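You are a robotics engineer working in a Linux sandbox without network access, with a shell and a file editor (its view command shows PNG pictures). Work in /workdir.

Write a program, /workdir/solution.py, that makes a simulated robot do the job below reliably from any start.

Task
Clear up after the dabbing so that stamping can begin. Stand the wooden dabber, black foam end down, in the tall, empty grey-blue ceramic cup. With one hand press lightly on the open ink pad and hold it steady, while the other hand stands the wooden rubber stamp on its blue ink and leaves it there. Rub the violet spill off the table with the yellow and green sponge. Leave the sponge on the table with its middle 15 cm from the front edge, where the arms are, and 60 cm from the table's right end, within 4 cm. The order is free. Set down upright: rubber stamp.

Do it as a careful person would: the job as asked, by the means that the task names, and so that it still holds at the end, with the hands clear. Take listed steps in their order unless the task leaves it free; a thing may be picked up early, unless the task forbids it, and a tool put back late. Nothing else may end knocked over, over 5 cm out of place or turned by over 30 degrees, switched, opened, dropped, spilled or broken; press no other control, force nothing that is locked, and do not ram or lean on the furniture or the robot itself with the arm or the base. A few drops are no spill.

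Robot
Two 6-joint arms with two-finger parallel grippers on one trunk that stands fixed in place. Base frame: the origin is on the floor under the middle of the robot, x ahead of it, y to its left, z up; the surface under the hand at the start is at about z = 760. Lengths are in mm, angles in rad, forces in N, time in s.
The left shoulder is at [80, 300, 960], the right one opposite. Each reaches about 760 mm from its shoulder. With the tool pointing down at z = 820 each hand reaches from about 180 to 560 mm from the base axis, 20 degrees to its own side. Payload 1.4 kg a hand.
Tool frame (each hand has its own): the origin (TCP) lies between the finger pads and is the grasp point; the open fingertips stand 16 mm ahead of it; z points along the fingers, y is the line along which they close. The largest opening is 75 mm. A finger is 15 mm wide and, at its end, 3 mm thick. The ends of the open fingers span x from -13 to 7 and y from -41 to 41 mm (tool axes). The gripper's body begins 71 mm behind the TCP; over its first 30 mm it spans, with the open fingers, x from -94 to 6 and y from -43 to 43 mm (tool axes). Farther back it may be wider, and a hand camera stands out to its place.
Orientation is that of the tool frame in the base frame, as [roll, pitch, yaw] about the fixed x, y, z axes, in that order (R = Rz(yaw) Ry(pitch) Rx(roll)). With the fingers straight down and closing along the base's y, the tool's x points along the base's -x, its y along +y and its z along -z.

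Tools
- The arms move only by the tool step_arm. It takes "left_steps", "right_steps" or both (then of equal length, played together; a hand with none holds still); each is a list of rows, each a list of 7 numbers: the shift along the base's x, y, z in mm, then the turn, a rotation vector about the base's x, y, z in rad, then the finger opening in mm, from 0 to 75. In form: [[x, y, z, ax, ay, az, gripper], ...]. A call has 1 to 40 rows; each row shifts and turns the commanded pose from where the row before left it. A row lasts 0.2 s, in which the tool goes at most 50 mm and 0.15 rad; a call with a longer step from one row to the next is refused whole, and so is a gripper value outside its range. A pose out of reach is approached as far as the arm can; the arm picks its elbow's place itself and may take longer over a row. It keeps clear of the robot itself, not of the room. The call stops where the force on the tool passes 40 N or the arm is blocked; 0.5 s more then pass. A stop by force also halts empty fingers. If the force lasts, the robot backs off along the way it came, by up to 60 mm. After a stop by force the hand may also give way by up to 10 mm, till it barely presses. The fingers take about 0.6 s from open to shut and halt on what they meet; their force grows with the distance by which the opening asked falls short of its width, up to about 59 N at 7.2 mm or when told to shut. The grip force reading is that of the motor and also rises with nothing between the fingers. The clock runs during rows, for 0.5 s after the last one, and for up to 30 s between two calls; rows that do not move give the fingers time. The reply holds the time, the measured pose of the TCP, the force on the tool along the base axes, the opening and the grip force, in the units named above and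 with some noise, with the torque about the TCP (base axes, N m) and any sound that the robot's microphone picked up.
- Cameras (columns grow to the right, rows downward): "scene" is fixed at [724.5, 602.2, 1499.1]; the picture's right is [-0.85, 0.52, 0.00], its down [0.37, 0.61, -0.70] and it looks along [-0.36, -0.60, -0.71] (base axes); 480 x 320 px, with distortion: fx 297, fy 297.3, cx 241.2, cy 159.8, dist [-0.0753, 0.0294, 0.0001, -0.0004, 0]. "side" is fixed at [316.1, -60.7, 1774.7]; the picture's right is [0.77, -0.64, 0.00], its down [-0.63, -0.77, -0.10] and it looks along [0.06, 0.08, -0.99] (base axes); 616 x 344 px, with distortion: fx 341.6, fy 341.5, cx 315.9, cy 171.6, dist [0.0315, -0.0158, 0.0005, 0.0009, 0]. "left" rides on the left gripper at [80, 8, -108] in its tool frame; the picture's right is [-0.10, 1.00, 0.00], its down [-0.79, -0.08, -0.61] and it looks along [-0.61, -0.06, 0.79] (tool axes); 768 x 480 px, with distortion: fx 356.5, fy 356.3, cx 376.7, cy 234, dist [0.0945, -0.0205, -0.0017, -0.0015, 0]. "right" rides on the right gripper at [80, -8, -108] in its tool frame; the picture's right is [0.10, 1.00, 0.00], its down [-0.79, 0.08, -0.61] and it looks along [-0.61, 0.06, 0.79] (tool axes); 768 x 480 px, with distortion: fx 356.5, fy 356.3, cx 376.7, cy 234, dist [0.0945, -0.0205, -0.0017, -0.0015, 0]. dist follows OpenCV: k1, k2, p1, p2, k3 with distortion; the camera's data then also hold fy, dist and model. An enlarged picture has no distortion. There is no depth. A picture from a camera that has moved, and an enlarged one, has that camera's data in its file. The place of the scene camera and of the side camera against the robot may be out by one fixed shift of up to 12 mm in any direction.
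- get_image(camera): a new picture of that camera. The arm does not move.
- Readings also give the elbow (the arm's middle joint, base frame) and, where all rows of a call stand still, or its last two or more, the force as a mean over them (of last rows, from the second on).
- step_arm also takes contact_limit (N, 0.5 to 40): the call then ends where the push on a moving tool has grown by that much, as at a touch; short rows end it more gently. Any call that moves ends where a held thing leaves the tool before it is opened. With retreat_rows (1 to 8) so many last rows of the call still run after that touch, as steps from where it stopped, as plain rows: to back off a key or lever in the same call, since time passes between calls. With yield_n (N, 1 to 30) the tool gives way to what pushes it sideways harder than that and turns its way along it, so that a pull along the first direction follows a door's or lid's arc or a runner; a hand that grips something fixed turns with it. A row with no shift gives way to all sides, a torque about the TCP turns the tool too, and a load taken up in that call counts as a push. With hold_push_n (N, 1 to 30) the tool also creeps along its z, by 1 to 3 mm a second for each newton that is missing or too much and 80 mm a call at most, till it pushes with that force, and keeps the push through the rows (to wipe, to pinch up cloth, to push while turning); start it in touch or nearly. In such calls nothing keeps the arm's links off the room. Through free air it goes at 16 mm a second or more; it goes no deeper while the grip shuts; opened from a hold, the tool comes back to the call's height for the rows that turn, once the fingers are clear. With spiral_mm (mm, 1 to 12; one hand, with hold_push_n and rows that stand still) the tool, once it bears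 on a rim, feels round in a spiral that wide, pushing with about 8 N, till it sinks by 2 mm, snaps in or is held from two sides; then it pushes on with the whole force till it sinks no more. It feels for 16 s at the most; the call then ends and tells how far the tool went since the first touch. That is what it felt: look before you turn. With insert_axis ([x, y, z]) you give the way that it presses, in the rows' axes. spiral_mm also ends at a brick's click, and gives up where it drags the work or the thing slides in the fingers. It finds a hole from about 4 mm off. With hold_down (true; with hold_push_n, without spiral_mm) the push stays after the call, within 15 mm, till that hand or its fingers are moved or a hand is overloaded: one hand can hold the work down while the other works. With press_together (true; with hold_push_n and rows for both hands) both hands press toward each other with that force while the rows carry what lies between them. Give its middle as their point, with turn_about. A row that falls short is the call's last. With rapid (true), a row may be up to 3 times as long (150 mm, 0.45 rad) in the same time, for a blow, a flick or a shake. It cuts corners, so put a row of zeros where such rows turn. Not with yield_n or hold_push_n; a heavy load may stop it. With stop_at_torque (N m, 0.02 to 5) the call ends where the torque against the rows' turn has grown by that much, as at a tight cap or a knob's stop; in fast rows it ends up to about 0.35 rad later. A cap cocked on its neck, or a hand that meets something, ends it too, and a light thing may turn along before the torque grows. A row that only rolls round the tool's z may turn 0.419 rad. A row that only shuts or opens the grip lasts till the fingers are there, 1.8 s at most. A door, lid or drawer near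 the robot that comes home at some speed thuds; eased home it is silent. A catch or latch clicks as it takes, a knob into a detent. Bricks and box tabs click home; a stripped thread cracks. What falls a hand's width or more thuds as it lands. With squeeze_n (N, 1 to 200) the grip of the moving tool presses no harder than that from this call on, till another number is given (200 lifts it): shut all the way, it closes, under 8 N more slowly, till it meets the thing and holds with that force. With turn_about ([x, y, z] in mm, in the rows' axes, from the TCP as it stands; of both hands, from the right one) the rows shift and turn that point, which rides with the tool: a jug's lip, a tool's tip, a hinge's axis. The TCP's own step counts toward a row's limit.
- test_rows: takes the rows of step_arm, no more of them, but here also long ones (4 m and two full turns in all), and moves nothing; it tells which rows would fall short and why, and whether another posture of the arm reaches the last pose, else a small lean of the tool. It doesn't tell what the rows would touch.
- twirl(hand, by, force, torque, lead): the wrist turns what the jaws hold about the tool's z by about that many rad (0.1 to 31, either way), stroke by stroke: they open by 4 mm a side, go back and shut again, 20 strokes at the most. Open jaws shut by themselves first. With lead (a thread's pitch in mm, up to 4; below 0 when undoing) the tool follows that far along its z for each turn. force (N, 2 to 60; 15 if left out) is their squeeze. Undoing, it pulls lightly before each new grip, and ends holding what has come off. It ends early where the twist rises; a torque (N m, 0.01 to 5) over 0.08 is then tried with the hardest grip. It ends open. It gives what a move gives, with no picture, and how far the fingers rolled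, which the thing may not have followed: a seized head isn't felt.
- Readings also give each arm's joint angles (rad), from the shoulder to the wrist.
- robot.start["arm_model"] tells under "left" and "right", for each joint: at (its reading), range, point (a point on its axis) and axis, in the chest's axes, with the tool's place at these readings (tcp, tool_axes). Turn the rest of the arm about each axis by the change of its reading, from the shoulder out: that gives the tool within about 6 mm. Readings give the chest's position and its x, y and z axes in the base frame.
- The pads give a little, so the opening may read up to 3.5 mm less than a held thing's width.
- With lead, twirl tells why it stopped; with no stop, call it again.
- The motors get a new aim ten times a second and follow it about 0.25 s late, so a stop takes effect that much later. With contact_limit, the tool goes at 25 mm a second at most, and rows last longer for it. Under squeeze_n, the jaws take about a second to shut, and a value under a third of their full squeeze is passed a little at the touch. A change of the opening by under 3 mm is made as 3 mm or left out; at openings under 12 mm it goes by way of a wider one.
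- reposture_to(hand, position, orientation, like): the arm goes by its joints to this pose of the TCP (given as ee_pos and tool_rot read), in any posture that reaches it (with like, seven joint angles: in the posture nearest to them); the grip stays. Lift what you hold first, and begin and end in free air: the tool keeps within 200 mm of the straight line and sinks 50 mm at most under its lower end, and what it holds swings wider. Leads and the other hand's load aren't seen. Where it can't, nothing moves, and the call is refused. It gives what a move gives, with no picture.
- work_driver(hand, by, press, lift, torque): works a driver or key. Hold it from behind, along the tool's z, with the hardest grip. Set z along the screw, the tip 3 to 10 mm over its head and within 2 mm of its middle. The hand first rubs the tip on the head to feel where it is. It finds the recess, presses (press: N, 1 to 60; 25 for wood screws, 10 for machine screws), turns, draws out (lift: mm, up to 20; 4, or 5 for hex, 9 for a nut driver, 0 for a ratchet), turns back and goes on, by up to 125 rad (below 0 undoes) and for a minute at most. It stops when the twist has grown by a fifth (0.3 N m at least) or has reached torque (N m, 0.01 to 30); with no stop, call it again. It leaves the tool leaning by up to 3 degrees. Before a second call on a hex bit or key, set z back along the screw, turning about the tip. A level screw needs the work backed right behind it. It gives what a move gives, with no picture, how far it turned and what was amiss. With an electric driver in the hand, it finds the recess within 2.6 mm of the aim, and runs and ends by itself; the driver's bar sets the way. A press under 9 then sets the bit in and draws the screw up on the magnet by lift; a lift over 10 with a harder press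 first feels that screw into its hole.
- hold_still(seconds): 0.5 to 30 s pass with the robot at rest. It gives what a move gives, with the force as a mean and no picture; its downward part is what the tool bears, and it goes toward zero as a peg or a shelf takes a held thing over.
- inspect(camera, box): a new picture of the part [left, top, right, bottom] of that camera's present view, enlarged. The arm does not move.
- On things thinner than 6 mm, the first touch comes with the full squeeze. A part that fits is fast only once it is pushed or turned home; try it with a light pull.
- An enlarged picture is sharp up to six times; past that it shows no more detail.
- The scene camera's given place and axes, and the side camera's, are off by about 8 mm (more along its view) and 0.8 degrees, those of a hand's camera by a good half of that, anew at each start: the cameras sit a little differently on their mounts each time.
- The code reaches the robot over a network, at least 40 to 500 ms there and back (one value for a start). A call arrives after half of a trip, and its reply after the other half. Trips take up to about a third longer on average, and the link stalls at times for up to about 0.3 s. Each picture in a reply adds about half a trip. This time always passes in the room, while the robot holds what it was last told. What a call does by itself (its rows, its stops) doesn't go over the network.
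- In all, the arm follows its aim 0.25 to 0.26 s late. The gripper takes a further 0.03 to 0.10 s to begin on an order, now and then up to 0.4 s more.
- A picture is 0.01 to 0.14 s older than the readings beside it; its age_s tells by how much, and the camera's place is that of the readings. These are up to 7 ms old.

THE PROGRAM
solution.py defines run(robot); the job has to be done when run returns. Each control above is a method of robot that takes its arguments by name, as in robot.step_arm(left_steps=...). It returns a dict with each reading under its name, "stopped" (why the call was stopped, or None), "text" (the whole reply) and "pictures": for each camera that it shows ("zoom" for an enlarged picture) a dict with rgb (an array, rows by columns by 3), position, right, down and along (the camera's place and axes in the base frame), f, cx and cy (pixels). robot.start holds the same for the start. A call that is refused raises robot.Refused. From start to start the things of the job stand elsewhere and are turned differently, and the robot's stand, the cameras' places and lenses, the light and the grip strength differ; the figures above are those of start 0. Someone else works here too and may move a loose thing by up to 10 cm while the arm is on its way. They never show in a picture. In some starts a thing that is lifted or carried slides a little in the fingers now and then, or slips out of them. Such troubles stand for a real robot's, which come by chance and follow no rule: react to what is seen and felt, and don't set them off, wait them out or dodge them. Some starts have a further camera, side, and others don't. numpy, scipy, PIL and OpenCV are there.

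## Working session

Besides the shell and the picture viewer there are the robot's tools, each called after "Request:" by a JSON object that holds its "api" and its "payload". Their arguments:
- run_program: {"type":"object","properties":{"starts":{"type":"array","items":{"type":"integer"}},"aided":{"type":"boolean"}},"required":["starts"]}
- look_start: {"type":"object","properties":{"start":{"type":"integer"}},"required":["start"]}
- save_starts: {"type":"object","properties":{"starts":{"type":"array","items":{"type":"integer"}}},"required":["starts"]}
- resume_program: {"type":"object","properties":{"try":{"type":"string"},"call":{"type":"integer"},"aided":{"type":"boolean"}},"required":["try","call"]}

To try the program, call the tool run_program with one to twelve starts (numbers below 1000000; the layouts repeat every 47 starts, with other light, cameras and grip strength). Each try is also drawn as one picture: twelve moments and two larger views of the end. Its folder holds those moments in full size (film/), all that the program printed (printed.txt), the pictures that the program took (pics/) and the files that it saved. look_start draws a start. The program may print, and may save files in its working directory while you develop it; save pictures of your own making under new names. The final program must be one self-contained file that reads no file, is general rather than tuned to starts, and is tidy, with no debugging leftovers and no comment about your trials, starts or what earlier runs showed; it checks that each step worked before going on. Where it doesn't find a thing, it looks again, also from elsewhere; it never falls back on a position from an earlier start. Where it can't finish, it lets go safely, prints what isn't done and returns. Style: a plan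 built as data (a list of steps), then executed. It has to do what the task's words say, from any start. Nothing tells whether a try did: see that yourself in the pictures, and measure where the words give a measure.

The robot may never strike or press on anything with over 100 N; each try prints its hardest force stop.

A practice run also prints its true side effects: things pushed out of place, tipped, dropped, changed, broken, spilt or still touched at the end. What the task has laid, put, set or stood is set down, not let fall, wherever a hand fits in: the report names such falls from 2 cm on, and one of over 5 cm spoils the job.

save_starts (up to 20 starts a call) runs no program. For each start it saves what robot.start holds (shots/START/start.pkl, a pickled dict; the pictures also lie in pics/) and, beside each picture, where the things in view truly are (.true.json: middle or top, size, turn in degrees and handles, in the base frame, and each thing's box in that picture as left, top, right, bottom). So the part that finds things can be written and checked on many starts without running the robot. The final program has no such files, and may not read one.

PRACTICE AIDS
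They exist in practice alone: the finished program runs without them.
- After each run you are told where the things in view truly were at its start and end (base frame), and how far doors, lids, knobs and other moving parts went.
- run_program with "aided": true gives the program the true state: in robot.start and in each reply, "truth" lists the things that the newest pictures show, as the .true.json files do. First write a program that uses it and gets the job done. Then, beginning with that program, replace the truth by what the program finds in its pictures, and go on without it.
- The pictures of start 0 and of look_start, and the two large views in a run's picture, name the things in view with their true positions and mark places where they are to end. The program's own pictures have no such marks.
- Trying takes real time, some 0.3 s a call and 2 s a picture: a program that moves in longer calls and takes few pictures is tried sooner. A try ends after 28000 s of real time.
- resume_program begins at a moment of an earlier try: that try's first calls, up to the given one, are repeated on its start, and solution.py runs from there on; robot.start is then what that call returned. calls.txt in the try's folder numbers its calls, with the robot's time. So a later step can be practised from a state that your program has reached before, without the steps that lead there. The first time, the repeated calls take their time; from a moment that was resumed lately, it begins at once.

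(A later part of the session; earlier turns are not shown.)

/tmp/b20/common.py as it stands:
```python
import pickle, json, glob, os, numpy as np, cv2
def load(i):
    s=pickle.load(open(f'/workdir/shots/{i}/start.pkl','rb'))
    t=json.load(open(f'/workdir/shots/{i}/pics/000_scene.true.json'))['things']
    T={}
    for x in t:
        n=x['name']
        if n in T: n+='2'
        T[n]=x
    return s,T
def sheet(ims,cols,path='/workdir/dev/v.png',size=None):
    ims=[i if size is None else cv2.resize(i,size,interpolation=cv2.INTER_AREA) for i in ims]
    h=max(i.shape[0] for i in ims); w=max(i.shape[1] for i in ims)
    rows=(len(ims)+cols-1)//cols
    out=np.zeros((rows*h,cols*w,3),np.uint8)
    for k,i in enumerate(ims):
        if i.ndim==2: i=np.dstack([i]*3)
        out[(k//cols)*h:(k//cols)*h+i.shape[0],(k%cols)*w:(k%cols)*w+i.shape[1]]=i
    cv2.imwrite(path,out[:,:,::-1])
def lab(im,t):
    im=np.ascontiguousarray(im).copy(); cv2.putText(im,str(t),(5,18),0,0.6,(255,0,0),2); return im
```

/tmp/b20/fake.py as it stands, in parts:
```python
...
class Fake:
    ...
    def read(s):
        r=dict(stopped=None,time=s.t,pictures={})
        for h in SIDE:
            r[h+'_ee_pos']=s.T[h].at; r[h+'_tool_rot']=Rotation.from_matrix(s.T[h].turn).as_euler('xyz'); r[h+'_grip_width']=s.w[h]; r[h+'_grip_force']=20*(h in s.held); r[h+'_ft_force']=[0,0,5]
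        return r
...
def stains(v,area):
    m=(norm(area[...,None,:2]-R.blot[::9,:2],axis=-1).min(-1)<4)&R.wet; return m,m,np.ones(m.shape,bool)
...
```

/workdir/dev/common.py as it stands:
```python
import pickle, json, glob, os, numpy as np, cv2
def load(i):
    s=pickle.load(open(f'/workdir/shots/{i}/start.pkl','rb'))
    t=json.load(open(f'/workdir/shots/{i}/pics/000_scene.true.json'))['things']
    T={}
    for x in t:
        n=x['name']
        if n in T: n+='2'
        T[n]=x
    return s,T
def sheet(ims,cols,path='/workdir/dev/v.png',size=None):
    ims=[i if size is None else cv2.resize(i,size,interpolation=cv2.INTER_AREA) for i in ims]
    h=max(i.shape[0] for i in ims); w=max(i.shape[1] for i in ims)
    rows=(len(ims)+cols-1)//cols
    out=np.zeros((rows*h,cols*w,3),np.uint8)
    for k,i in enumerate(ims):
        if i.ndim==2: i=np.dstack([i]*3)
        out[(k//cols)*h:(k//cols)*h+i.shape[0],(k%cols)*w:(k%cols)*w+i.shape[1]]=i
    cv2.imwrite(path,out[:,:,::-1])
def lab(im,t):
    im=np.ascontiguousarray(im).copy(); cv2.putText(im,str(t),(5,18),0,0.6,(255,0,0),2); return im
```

View /workdir/runs/024_start115/film.png

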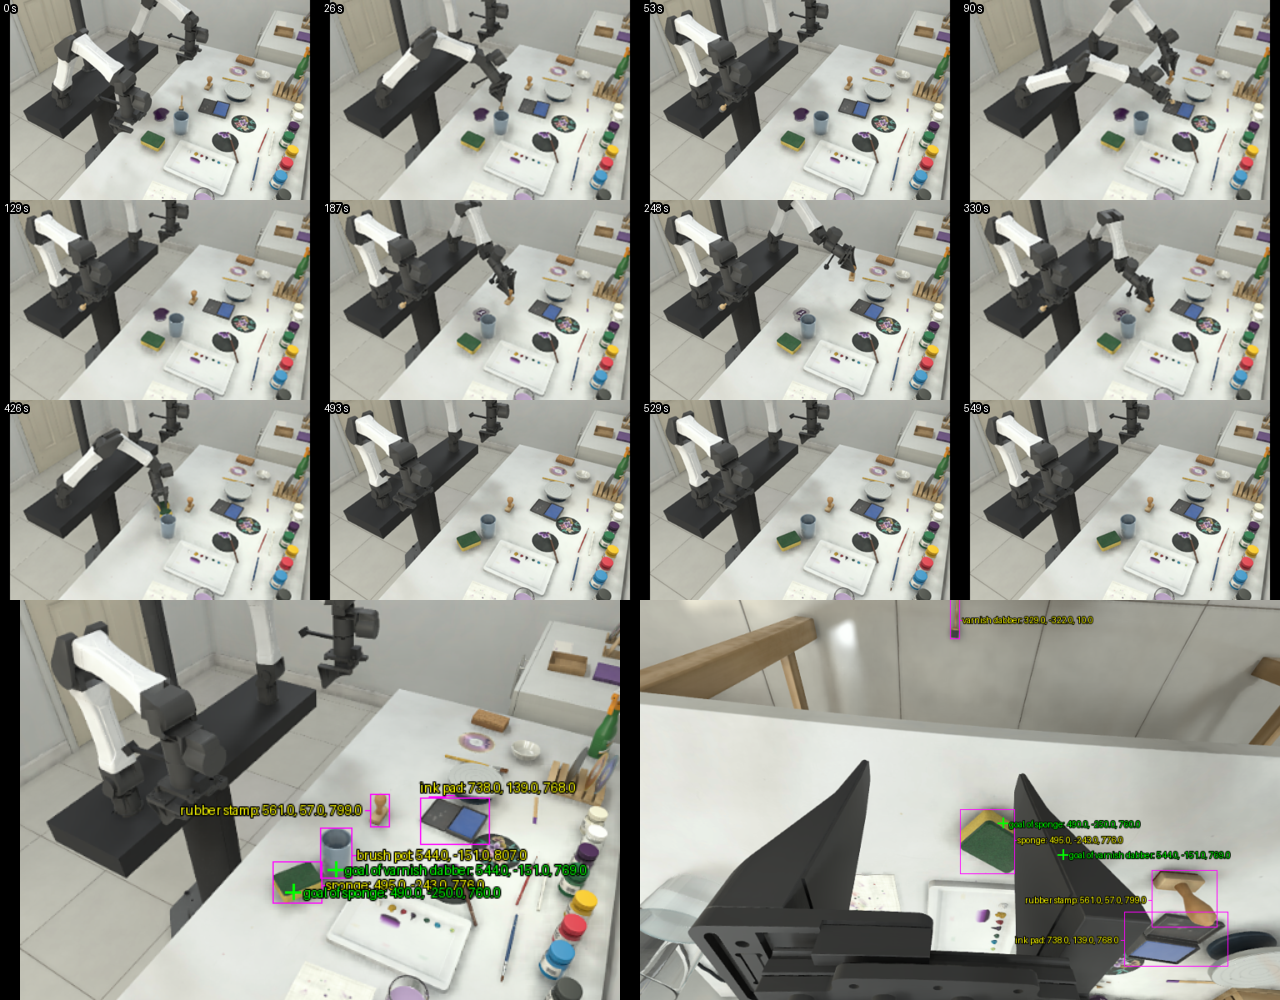

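```bash
cd /workdir/dev; cat > cl.sh <<'E'
#!/bin/bash
# cl.sh RUN from to [width] : the log of some calls, without the sightings unless ALL=1
awk -v a=$2 -v b=$3 '{n=substr($2,2)+0; if ($2 ~ /^#/ && n>=a && n<=b) print}' /workdir/runs/$1/log.txt | { if [ -z "$ALL" ]; then grep -v "  sight "; else cat; fi; } | sed -E "s/ +/ /g; s/'insert_axis': \[[^]]*\]//" | cut -c1-${4:-170}
E
chmod +x cl.sh; ./cl.sh 024_start115 19 26; echo; ./cl.sh 024_start104 36 50; echo; ./cl.sh 024_start113 23 37
```

```text
 22.7 #19 look 4 right dabber 0.70 cam [ 0.3 -0.1 0.5] [ 0.3 0.7 -0.8 1.6 -0.1 -3. ] 
 25.6 #20 r 6 [ 24.9 3.7 -54.2] -> [522.2 31.4 851.4] F [-8.4 -6.2 0.3] w 45.9 0.1 
 26.7 #21 r 1 [ 2.8 -1.2 1. ] -> [524.8 30.4 852.5] F [-5.3 -3.2 1.5] w 45.9 0.1 
 29.4 #22 NOTE moved varnish dabber [0. 3. 1.] to [529. 27. 811.] tilt 1
 29.4 #22 r 5 [0. 0. 0.] -> [526.7 31.1 853.4] F [-1.2 -0.3 2.2] w 7.8 38.9 {'squeeze_n': 35} 
 31.2 #23 r 4 [-0. -0. 39.9] -> [524.6 29.4 877.1] F [ 5. 4. -1.9] w 8.9 0.1 
 31.2 #23 NOTE SETBACK the dabber slipped out of the fingers
 32.9 #24 NOTE moved varnish dabber [ 1. 1. 51.] to [527. 26. 884.] tilt 2
 32.9 #24 r 4 [ 0. 0. 49.9] -> [525.6 29.6 927.6] F [ 3.4 2.7 -2.3] w 7.8 38.5 
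 37.2 #25 NOTE moved varnish dabber [-283. -354. 64.] to [ 244. -328. 948.] tilt 39
 37.2 #25 r 16 [-263. -358.2 40. ] -> [ 266.2 -328.4 978.2] F [ 0.6 1.4 -1.1] w 7.8 38.5 

 36.5 #38 r 1 [-4.1 -0.8 -2.3] -> [722.1 -81.6 950.9] F [-11.6 -2.6 -1.2] w 8.1 36.3 
 37.5 #39 r 1 [-1.5 -0.3 3.5] -> [721. -81.3 950.1] F [7.1 2.5 0. ] w 8.1 36.1 
 38.2 #40 r 1 [-0.4 -0.6 4.3] -> [721. -81.2 949.7] F [4.9 1.8 0.8] w 8.1 36.3 
 39.0 #41 r 1 [-0.4 -0.7 4.7] -> [720.4 -81.4 948.5] F [ 0.1 0.1 -1.6] w 8.1 35.7 
 39.9 #42 r 1 [ 0.2 -0.5 5.9] -> [719.8 -81.7 956.1] F [12.8 4. 0.7] w 8.1 36.0 
 42.7 #43 r 11 [ 0.1 -0.3 -102.7] -> [721.3 -81.6 875.3] F [0.5 0.4 3.3] w 8.1 35.9 
 43.9 #44 r 3 [ -1.4 -0.4 -21.9] -> [718. -81.7 848.2] F [-8.1 -1.9 1.4] w 8.1 36.2 
 44.9 #45 r 1 [ 1.9 -0.3 5.2] -> [720.9 -81.5 853.9] F [4. 1.9 0.1] w 8.1 36.6 
 48.1 #46 r 13 [0. 0. 0.] -> [726.4 -79.1 843.5] F [-3.5 -1.8 3. ] w 8.1 36.6 {'hold_push_n': 2.2, } 
 49.7 #47 NOTE moved varnish dabber [ 2. 1. -4.] to [729. -76. 816.] tilt 0
 49.7 #47 r 4 [0. 0. 0.] -> [728.1 -78.4 845.3] F [-4.5 -1.1 2.8] w 29.7 0.0 
 51.5 #48 NOTE moved varnish dabber [-12. -5. 8.] to [717. -81. 824.] tilt 12
 51.5 #48 NOTE moved brush pot [-10. -4. 6.] to [708. -84. 813.] tilt 12
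 51.5 #48 r 6 [-32.3 -19.7 34.3] -> [689.2 -97.6 851.4] F [ 8.1 2.8 -1.7] w 29.7 0.1 
 52.6 #49 NOTE moved varnish dabber [10. 5. -8.] to [727. -76. 816.] tilt 0
 52.6 #49 NOTE moved brush pot [ 8. 4. -6.] to [716. -80. 807.] tilt 0
 52.6 #49 r 3 [ 6.6 -0.5 28.2] -> [692.3 -98.6 873.2] F [ 4.8 3.1 -3.1] w 29.7 0.1 
 54.1 #50 r 4 [-31.9 -6.3 58.1] -> [ 662.6 -109.9 924.1] F [ 8.5 0.5 -0.7] w 29.7 0.0 

 33.1 #23 NOTE moved varnish dabber [0. 2. 0.] to [433. 73. 810.] tilt 0
 33.1 #23 r 5 [0. 0. 0.] -> [430. 76.2 850.1] F [-1.1 -1.3 1.9] w 7.8 40.4 {'squeeze_n': 35} 
 34.9 #24 r 4 [-0. -0. 39.9] -> [429.4 73.8 878.7] F [ 0.2 -1.7 -3.4] w 7.8 40.7 
 39.2 #25 r 17 [ 164.8 -241.9 67. ] -> [ 595.2 -165.1 962.7] F [-3.8 0.1 0.3] w 7.8 40.1 
 40.5 #26 r 2 [ -1. -3. -17.] -> [ 594.7 -168. 945. ] F [2.6 1.7 2.4] w 7.8 40.1 
 40.5 #27 look 5 right cup 0.77 cam [0.3 0.2 0.3] [-0.3 0.1 -0.1 0.5 1.2 -1.8] load 0.99 at [80. 0.1 30.5] axis [-93.4 -0.2 -35.8] err [-1.2 -0.8 0.8]
 44.4 #28 r 11 [131.9 88.5 23.1] -> [725.3 -77.7 968.4] F [-6.8 -1.6 -1.1] w 7.8 40.1 
 44.4 #29 look 6 right None 0.00 cam [0.1 0.1 0.1] [-0.2 0.1 -0.1 0.5 1.2 -1.8] load 0.97 at [79.9 -0.1 30.3] axis [-93.4 0.2 -35.8] err [-1.1 -1.1 1.3]
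 48.8 #31 r 11 [ 1.4 -2. -101.2] -> [728.6 -80.6 869.3] F [0.9 1. 1.3] w 7.8 40.5 
 49.9 #32 r 1 [-1.9 0.9 -2.1] -> [727.3 -80.6 866.5] F [ 8.3 2.3 -0.6] w 7.8 39.7 
 53.4 #33 r 13 [0. 0. 0.] -> [732.4 -78.8 854.9] F [-3.7 -2.1 4. ] w 7.8 40.3 {'hold_push_n': 2.2, } 
 55.1 #34 NOTE moved varnish dabber [ 0. -2. -2.] to [735. -82. 816.] tilt 0
 55.1 #34 NOTE moved brush pot [ 0. -2. 0.] to [727. -82. 807.] tilt 0
 55.1 #34 r 4 [0. 0. 0.] -> [733.8 -78. 857. ] F [-5.2 -1.3 2.9] w 29.6 0.1 
 57.2 #35 NOTE moved varnish dabber [-40. -13. 3.] to [695. -95. 819.] tilt 20
 57.2 #35 NOTE moved brush pot [-17. -6. 8.] to [710. -88. 815.] tilt 20
 57.2 #35 r 6 [-37.4 -7.6 34.2] -> [692. -90.3 858.3] F [10. 4.5 -2.8] w 29.6 0.1 
 58.9 #36 NOTE moved varnish dabber [12. 3. -3.] to [707. -92. 816.] tilt 0
 58.9 #36 NOTE moved brush pot [14. 2. -8.] to [724. -86. 807.] tilt 0
 58.9 #36 r 4 [ 4.4 4.7 32.9] -> [693.3 -87.6 883.7] F [ 1.1 -1. -1. ] w 29.8 0.0 
 60.6 #37 r 4 [-67.7 -16.3 85. ] -> [ 625.7 -100. 969.7] F [-6.5 -1.2 -3.9] w 29.8 0.1 
```

```bash
cd /workdir/dev; ./cl.sh 024_start100 120 136 200; ./cl.sh 024_start100 176 186 200; cat looks.py | head -20
```

```text
 222.5 #120 look 23 right sponge 0.82 cam [ 0.4 1.6 -0.4] [-0.5 1.1 -1.5 3.2 0.3 0.6] 
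 225.3 #121 r 2 [ 10. 2. -36.3] -> [ 444.5 -287.9 848.1] F [ 0.8 -0.9 2.4] w 75.0 0.1 
 226.4 #122 r 1 [-7. -1.3 -2.4] -> [ 436.6 -288. 843.2] F [ 2.8 -1.1 1.5] w 75.0 0.1 
 226.4 #123 look 24 right sponge 1.00 cam [ 0.4 2.2 -0.4] [-0.5 1.1 -1.4 3.1 0.3 0.6] 
 228.4 #124 r 1 [ 1. -2.4 2.5] -> [ 436.2 -289.3 843.2] F [2.6 0.5 0.5] w 75.0 0.1 
 229.6 #125 r 1 [ 1.4 -1.1 2.5] -> [ 435.5 -289.3 842.1] F [ 1.6 0.8 -1.4] w 75.0 0.0 
 230.7 #126 r 1 [ 2.1 -1.1 3.6] -> [ 433.9 -290.3 842.3] F [-1.2 0.5 -2.3] w 75.0 0.1 
 231.9 #127 r 1 [ 3.7 -0.1 3.4] -> [ 438.7 -290.7 846.8] F [ 1.1 0.7 -2.2] w 75.0 0.1 
 234.3 #128 NOTE moved sponge [-3. 0. 3.] to [ 433. -279. 779.] tilt None
 234.3 #128 r 7 [ -1.1 10.8 -61.1] -> [ 440.4 -282.9 799.7] F [-0.7 -1.5 4.3] w 75.0 0.0 
 235.7 #129 NOTE moved sponge [-12. -9. 14.] to [ 421. -288. 793.] tilt None
 235.7 #129 r 2 [ -2.8 3. -14. ] -> [ 436.4 -279.9 781. ] F [-0.8 -0.8 1.1] w 75.0 0.0 
 236.9 #130 NOTE moved sponge [3. 0. 0.] to [ 424. -288. 793.] tilt None
 236.9 #130 r 1 [1.2 0. 4.7] -> [ 438.3 -280.5 781.6] F [ 3.4 -0.5 -0.1] w 75.0 0.0 
 238.1 #131 r 1 [-0.7 0.6 4.1] -> [ 435.3 -280.4 781.4] F [-0.2 0.6 -1.8] w 75.0 0.1 
 239.2 #132 r 1 [2.3 0.5 4.3] -> [ 436.2 -280.3 784. ] F [ 0.7 0.3 -3.5] w 75.0 0.1 
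 241.8 #133 NOTE moved sponge [11. -2. 0.] to [ 435. -290. 793.] tilt None
 241.8 #133 r 5 [0. 0. 0.] -> [ 437.4 -279.8 786. ] F [ 0.1 -1.2 0.4] w 25.1 10.1 {'squeeze_n': 35} 
 243.6 #134 r 4 [-0.1 -0. 39.6] -> [ 436.9 -279.2 823.3] F [ 0.4 -1.4 -2.9] w 25.1 9.4 
 243.6 #135 look 25 right None 0.00 cam [ 0.4 2. -0.3] [-0.5 1.1 -1.4 3.1 0.3 0.6] load 0.17 at [ 3.4 -0. 23.5] axis [-26. 0. -96.6] err [ -5.1 12.2 -17.2]
 243.6 #135 NOTE rub [1. 0.7 0.1 0.5 1. 1. 1. 1. 0.9 0.1 0. 0. 0. 0. 0. 0. 0. 0. 0. 0.2 0.2 0.2 0.8 1. ]
 250.7 #136 r 26 [ 14.4 243. 4.1] -> [453.2 -36.1 838.9] F [-2.1 -1.8 1. ] w 25.1 9.7 
 327.3 #176 r 3 [-10.5 -9.1 19.7] -> [450.6 -41. 814.1] F [ 5.1 3.4 -0.8] w 25.1 9.6 
 327.3 #177 look 26 right None 0.00 cam [ 0.1 0.7 -0.1] [-0.5 1.1 -1.4 3.1 0.3 0.6] load 0.18 at [ 3.4 -0. 23.5] axis [-26. 0. -96.6] err [ 6.5 -0.6 -16.1]
 332.3 #178 r 16 [ 37.6 -214.9 12.7] -> [ 491.1 -254.7 837.7] F [-1.8 0.3 1.4] w 25.1 10.3 
 333.5 #179 r 1 [ -2.9 -1.2 -10.9] -> [ 487.3 -256.1 825.1] F [-0.7 0.8 0. ] w 25.1 9.3 
 333.5 #180 look 27 right None 0.00 cam [ 0.1 0.4 -0.1] [-0.5 1.1 -1.4 3.1 0.3 0.6] load 0.17 at [ 3.4 -0. 23.5] axis [-26. 0. -96.6] err [ 5.2 -4.4 -17.6]
 335.9 #181 r 3 [ 1. 0.5 -24.2] -> [ 489.4 -255.7 802.3] F [ 0.5 -0.4 1.6] w 25.1 9.8 
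 339.5 #182 r 13 [0. 0. 0.] -> [ 490.5 -255.8 783. ] F [-0.4 -0.1 5.9] w 25.1 9.5 {'hold_push_n': 2.2, } 
 342.5 #183 r 4 [0. 0. 0.] -> [ 490. -255.5 784.7] F [-2.7 -0.4 0.7] w 75.0 0.1 
 344.9 #184 r 7 [-10.8 -0.2 59.9] -> [ 473.5 -257.1 823.9] F [ 1.6 0.2 -2.5] w 75.0 0.0 
 346.5 #185 r 3 [ 5.7 1.4 20.7] -> [ 479.6 -255.2 843.3] F [ 0.3 0.4 -2.6] w 75.0 0.1 
 349.1 #186 r 8 [-212.9 -75.8 123.2] -> [ 272.6 -331.1 975.9] F [4.4 0.6 1.5] w 75.0 0.0 
import sys,glob
from common import *
fs=sorted(glob.glob('/workdir/runs/%s/look*.jpg'%sys.argv[1]))
if len(sys.argv)>2: fs=[fs[int(k)-1] for k in sys.argv[2:]]
n=len(fs); c=4 if n>6 else 3 if n>4 else 2
w=1536//c
sheet([cv2.imread(f)[:,:,::-1] for f in fs],c,size=(w,w*480//768))
```

```bash
cd /workdir/dev; python3 looks.py 024_start100 23 24 25 28; grep -E "#(120|123) " ../runs/024_start100/log.txt | cut -c1-150; grep -n "sponge" p1_vision.py
```

```text
 222.5 #120     sight right sponge OK [1.0, 0.82, 4.04] [-0.2 -7.7  3.2] err [-5.3  2.1  0. ] tilt None
 222.5 #120 look 23 right sponge 0.82 cam [ 0.4  1.6 -0.4] [-0.5  1.1 -1.5  3.2  0.3  0.6] 
 226.4 #123     sight right sponge OK [1.0, 1.0, 1.05] [-0.  -2.6  1.1] err [-5.4  1.8  0. ] tilt None
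 226.4 #123 look 24 right sponge 1.00 cam [ 0.4  2.2 -0.4] [-0.5  1.1 -1.4  3.1  0.3  0.6] 
124:    "sponge": [("foam", slab(93.5, 63, 0, 32, 8)),
```

View /workdir/dev/v.png

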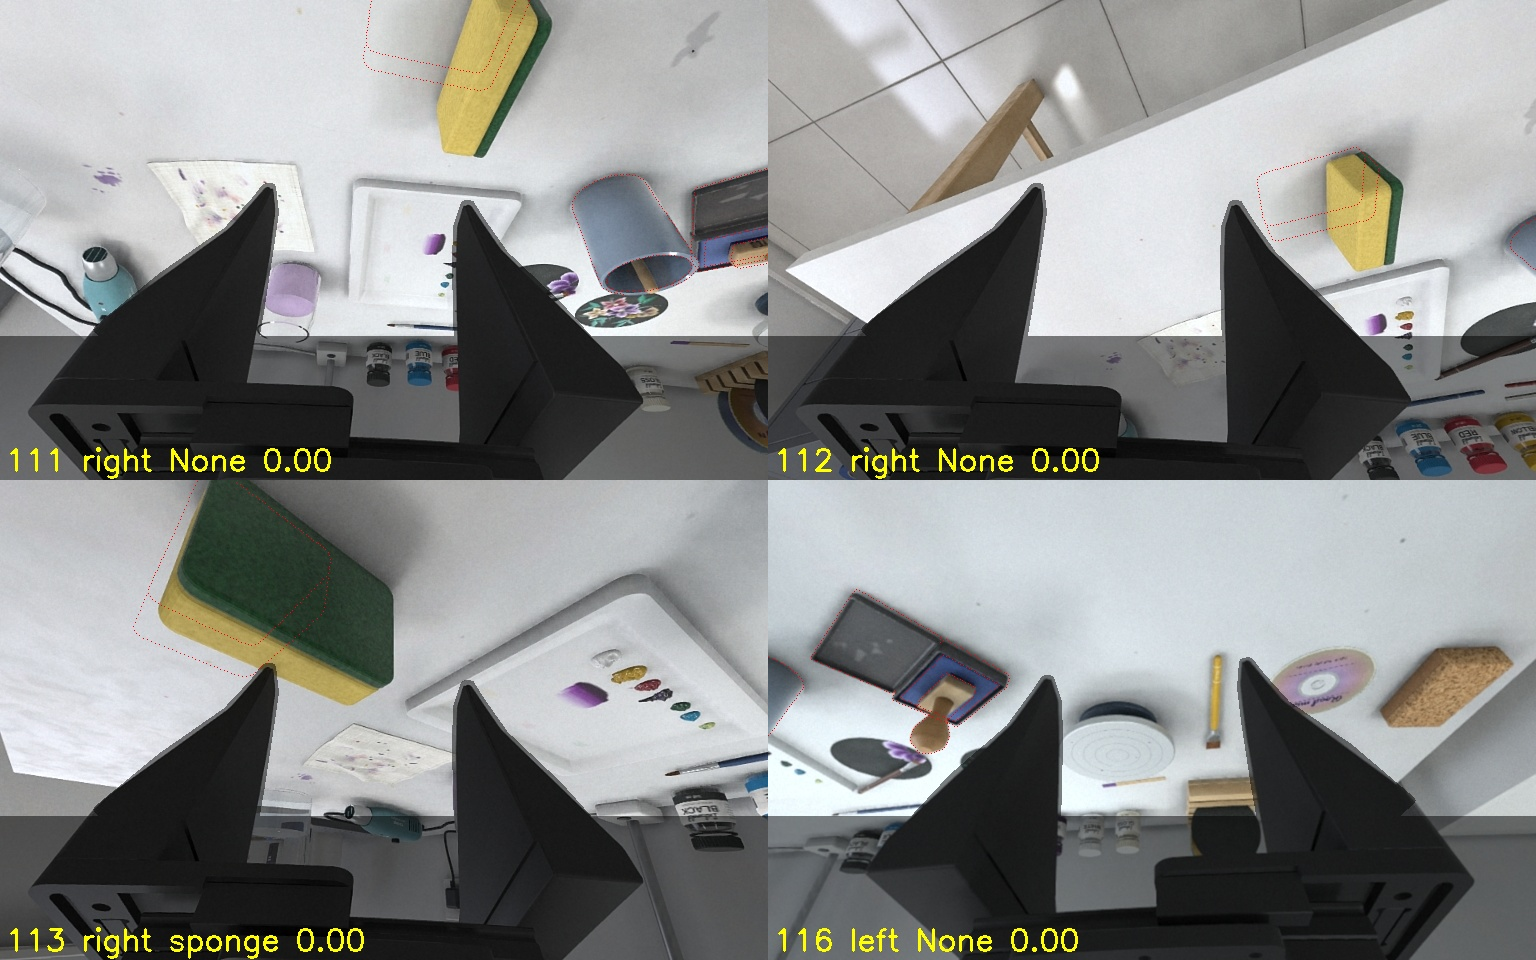

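```bash
cd /workdir/dev; sed -i "s#^fs=sorted(glob.glob('/workdir/runs/%s/look\*.jpg'%sys.argv\[1\]))#fs=sorted(glob.glob('/workdir/runs/%s/look*.jpg'%sys.argv[1]),key=lambda f:int(f.split('look')[-1][:-4]))#; s#w=1536//c#w=1280//c#" looks.py; python3 looks.py 024_start100 23 24 25 29
```

```text
(no output)
```

View /workdir/dev/v.png

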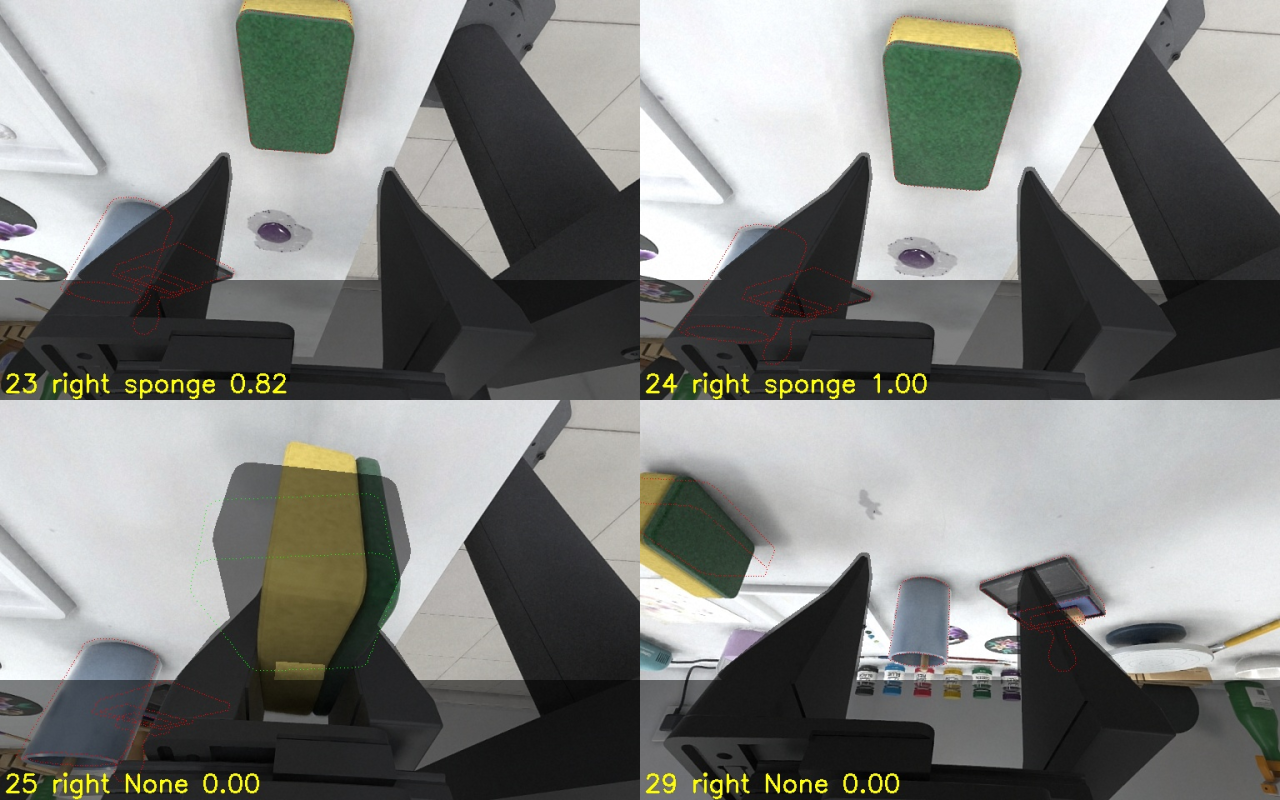

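```bash
cd /workdir/dev; cat > st.py <<'E'
import sys,glob,cv2,numpy as np
rows=[]
for r in sys.argv[1:]:
    im=cv2.imread('/workdir/runs/%s/stains.png'%r); cv2.putText(im,r[4:],(2,14),0,.5,(0,0,255),1); rows.append(im[:im.shape[0]//2] if 0 else im)
w=max(r.shape[1] for r in rows)
im=np.vstack([np.pad(r,((0,4),(0,w-r.shape[1]),(0,0))) for r in rows])
if w>1500: im=cv2.resize(im,None,fx=1500/w,fy=1500/w,interpolation=cv2.INTER_AREA)
cv2.imwrite('v.png',im)
E
python3 st.py 024_start100 024_start107 024_start109 024_start113; grep -h "stains" ../runs/024_start{100,107,109,113}/log.txt | awk '{printf "%s %s %s %s | ", $2,$5,$6,$7} END{print ""}'
```

```text
#113 scene [1580, 1424, | #115 side [1588, 1352, | #117 right [1512, 1708, | #188 scene [0, 160, | #190 side [0, 256, | #192 left [0, 8, | #195 right [0, 44, | #105 scene [5380, 2504, | #107 side [5320, 1880, | #109 right [3464, 3572, | #176 scene [0, 748, | #178 side [0, 596, | #180 left [0, 32, | #183 right [0, 28, | #95 scene [1284, 1472, | #97 side [1732, 1956, | #99 right [1824, 1400, | #163 scene [0, 1072, | #165 side [0, 1108, | #167 left [0, 196, | #170 right [0, 352, | #243 scene [0, 640, | #245 side [0, 728, | #247 left [0, 0, | #250 right [0, 100, | #98 scene [5292, 2680, | #100 side [5376, 2144, | #102 right [5412, 1496, | #167 scene [0, 268, | #169 side [0, 620, | #171 left [0, 32, | #174 right [0, 44, | 
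```

View /workdir/dev/v.png

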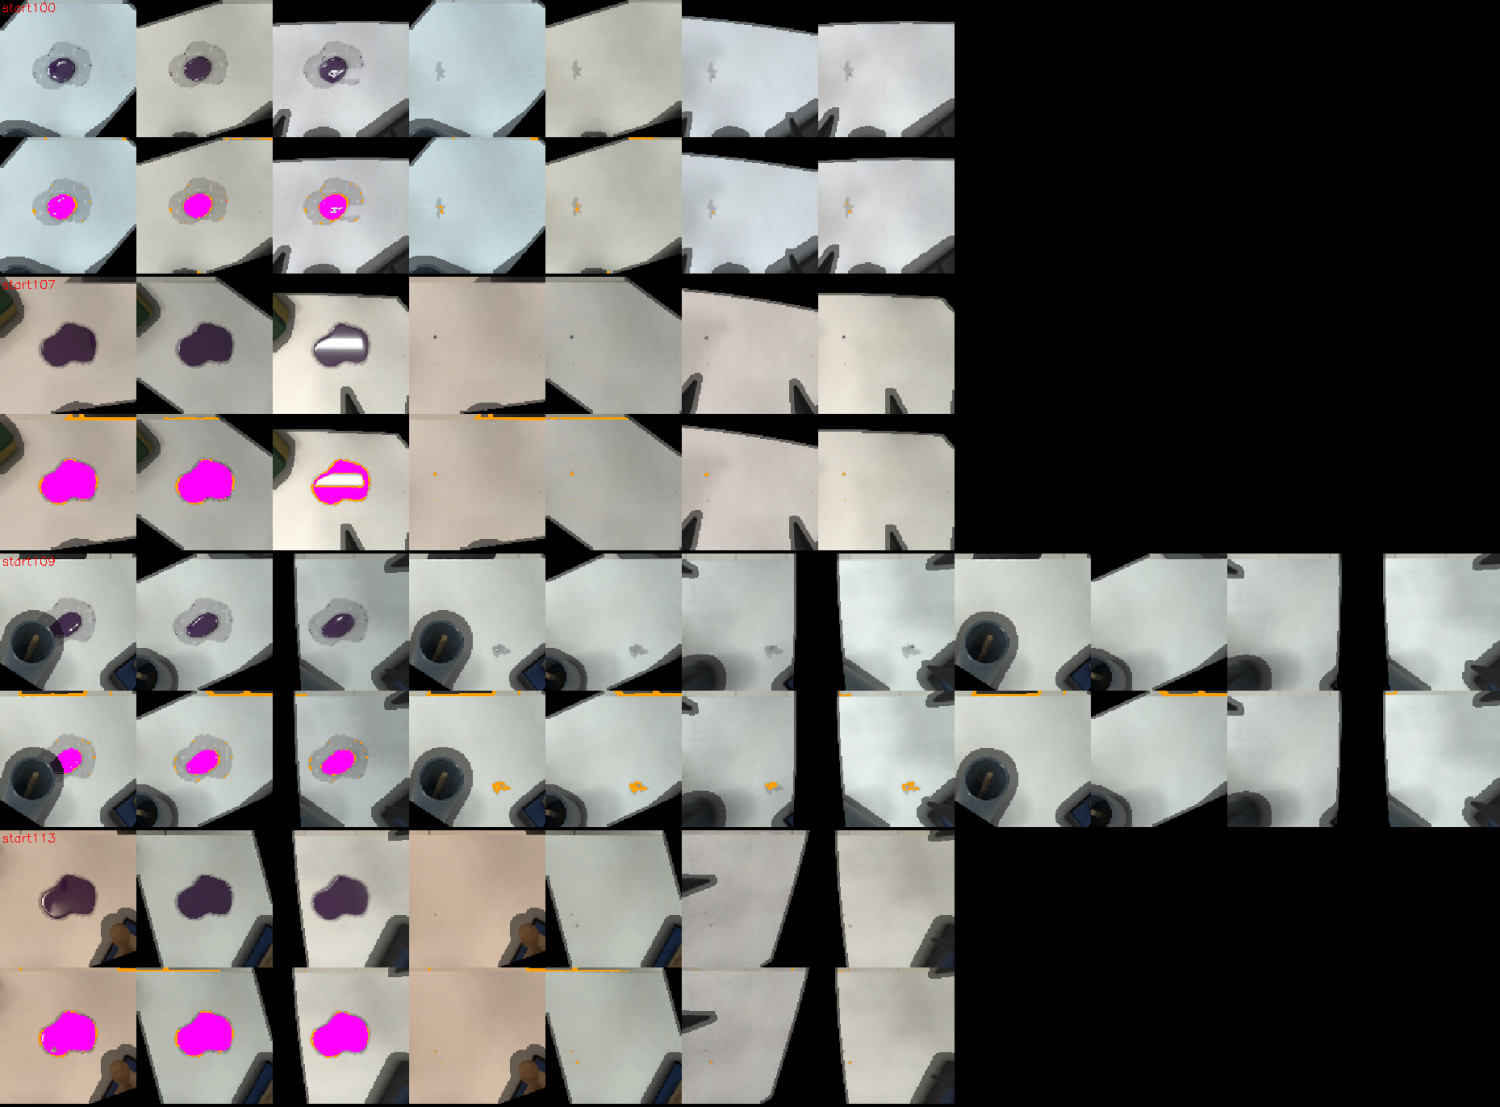

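```bash
cd /workdir/dev; grep -n "self.light\|light =" p1_vision.py; cat > tune_st.py <<'E'
import glob,re,cv2,numpy as np,sys
def marks(t,thr,edge):
    light=t.astype(np.float32).mean(2)
    return light
out=[]
for d in sorted(glob.glob('/workdir/runs/02[34]_start*')):
    im=cv2.imread(d+'/stains.png'); 
    if im is None: continue
    cams=re.findall(r'NOTE (stains \w+|left \d+ \d+)',open(d+'/log.txt').read())
    n=sum(c.startswith('stains') for c in cams); w=im.shape[1]//n; k=0; group=[]
    for c in cams:
        if c.startswith('stains'):
            if c.endswith('scene'): group=[]
            t=cv2.resize(im[:im.shape[0]//2,k*w:(k+1)*w],(121,121),interpolation=cv2.INTER_AREA); k+=1; group.append(t)
        else:
            res=[]
            for thr,edge in((.82,.15),(.88,.10),(.9,.08),(.92,.06)):
                D=S=0
                for t in group:
                    g=t.astype(np.float32).mean(2); seen=g>0.62*np.percentile(g,80)
                    seen=cv2.morphologyEx(seen.astype(np.uint8),cv2.MORPH_CLOSE,np.ones((5,5),np.uint8)); seen=cv2.erode(seen,np.ones((9,9),np.uint8),borderValue=0)>0
                    around=cv2.morphologyEx(cv2.blur(g,(3,3)),cv2.MORPH_CLOSE,np.ones((21,21),np.uint8))
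                    sharp=cv2.morphologyEx(g,cv2.MORPH_GRADIENT,np.ones((5,5),np.uint8))>edge*around
                    D=D+((g<thr*around)&sharp&seen); S=S+seen
                m=D>=np.maximum(.6*S,2); m[:12]=m[-12:]=0; m[:,:8]=m[:,-8:]=0
                res.append(int(m.sum()))
            print(d[-8:],c,res)
E
python3 tune_st.py
```

```text
147:    light = pixels.mean(1)
169:        self.light = np.exp(self.tone.mean(2))
175:                value = ramp(self.light, 0.66, 0.42) * ramp(self.chroma, 0.24, 0.14)
177:                value = np.maximum(ramp(self.light, 0.72, 0.45), self.colour("ink"))
179:                value = ramp(self.light, 0.75, 0.3) * ramp(self.chroma, 0.5, 0.38)
183:                         * ramp(self.chroma * self.light, 0.2 * strength, strength)
_start12 left 0 0 [0, 0, 0, 0]
_start22 left 0 0 [0, 0, 0, 0]
_start32 left 0 0 [0, 0, 0, 0]
3_start7 left 0 0 [0, 0, 0, 0]
start100 left 0 3 [3, 58, 67, 79]
start102 left 0 0 [0, 0, 0, 0]
start104 left 0 0 [0, 0, 0, 0]
start105 left 0 0 [0, 0, 0, 0]
start107 left 0 6 [6, 8, 8, 9]
start109 left 0 66 [61, 108, 114, 119]
start109 left 0 0 [0, 0, 0, 0]
start110 left 0 0 [0, 0, 0, 0]
start111 left 0 1 [1, 10, 12, 14]
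start113 left 0 1 [0, 2, 4, 5]
start114 left 0 0 [0, 0, 0, 0]
start115 left 0 0 [0, 0, 0, 0]
start117 left 0 0 [0, 7, 8, 10]
```

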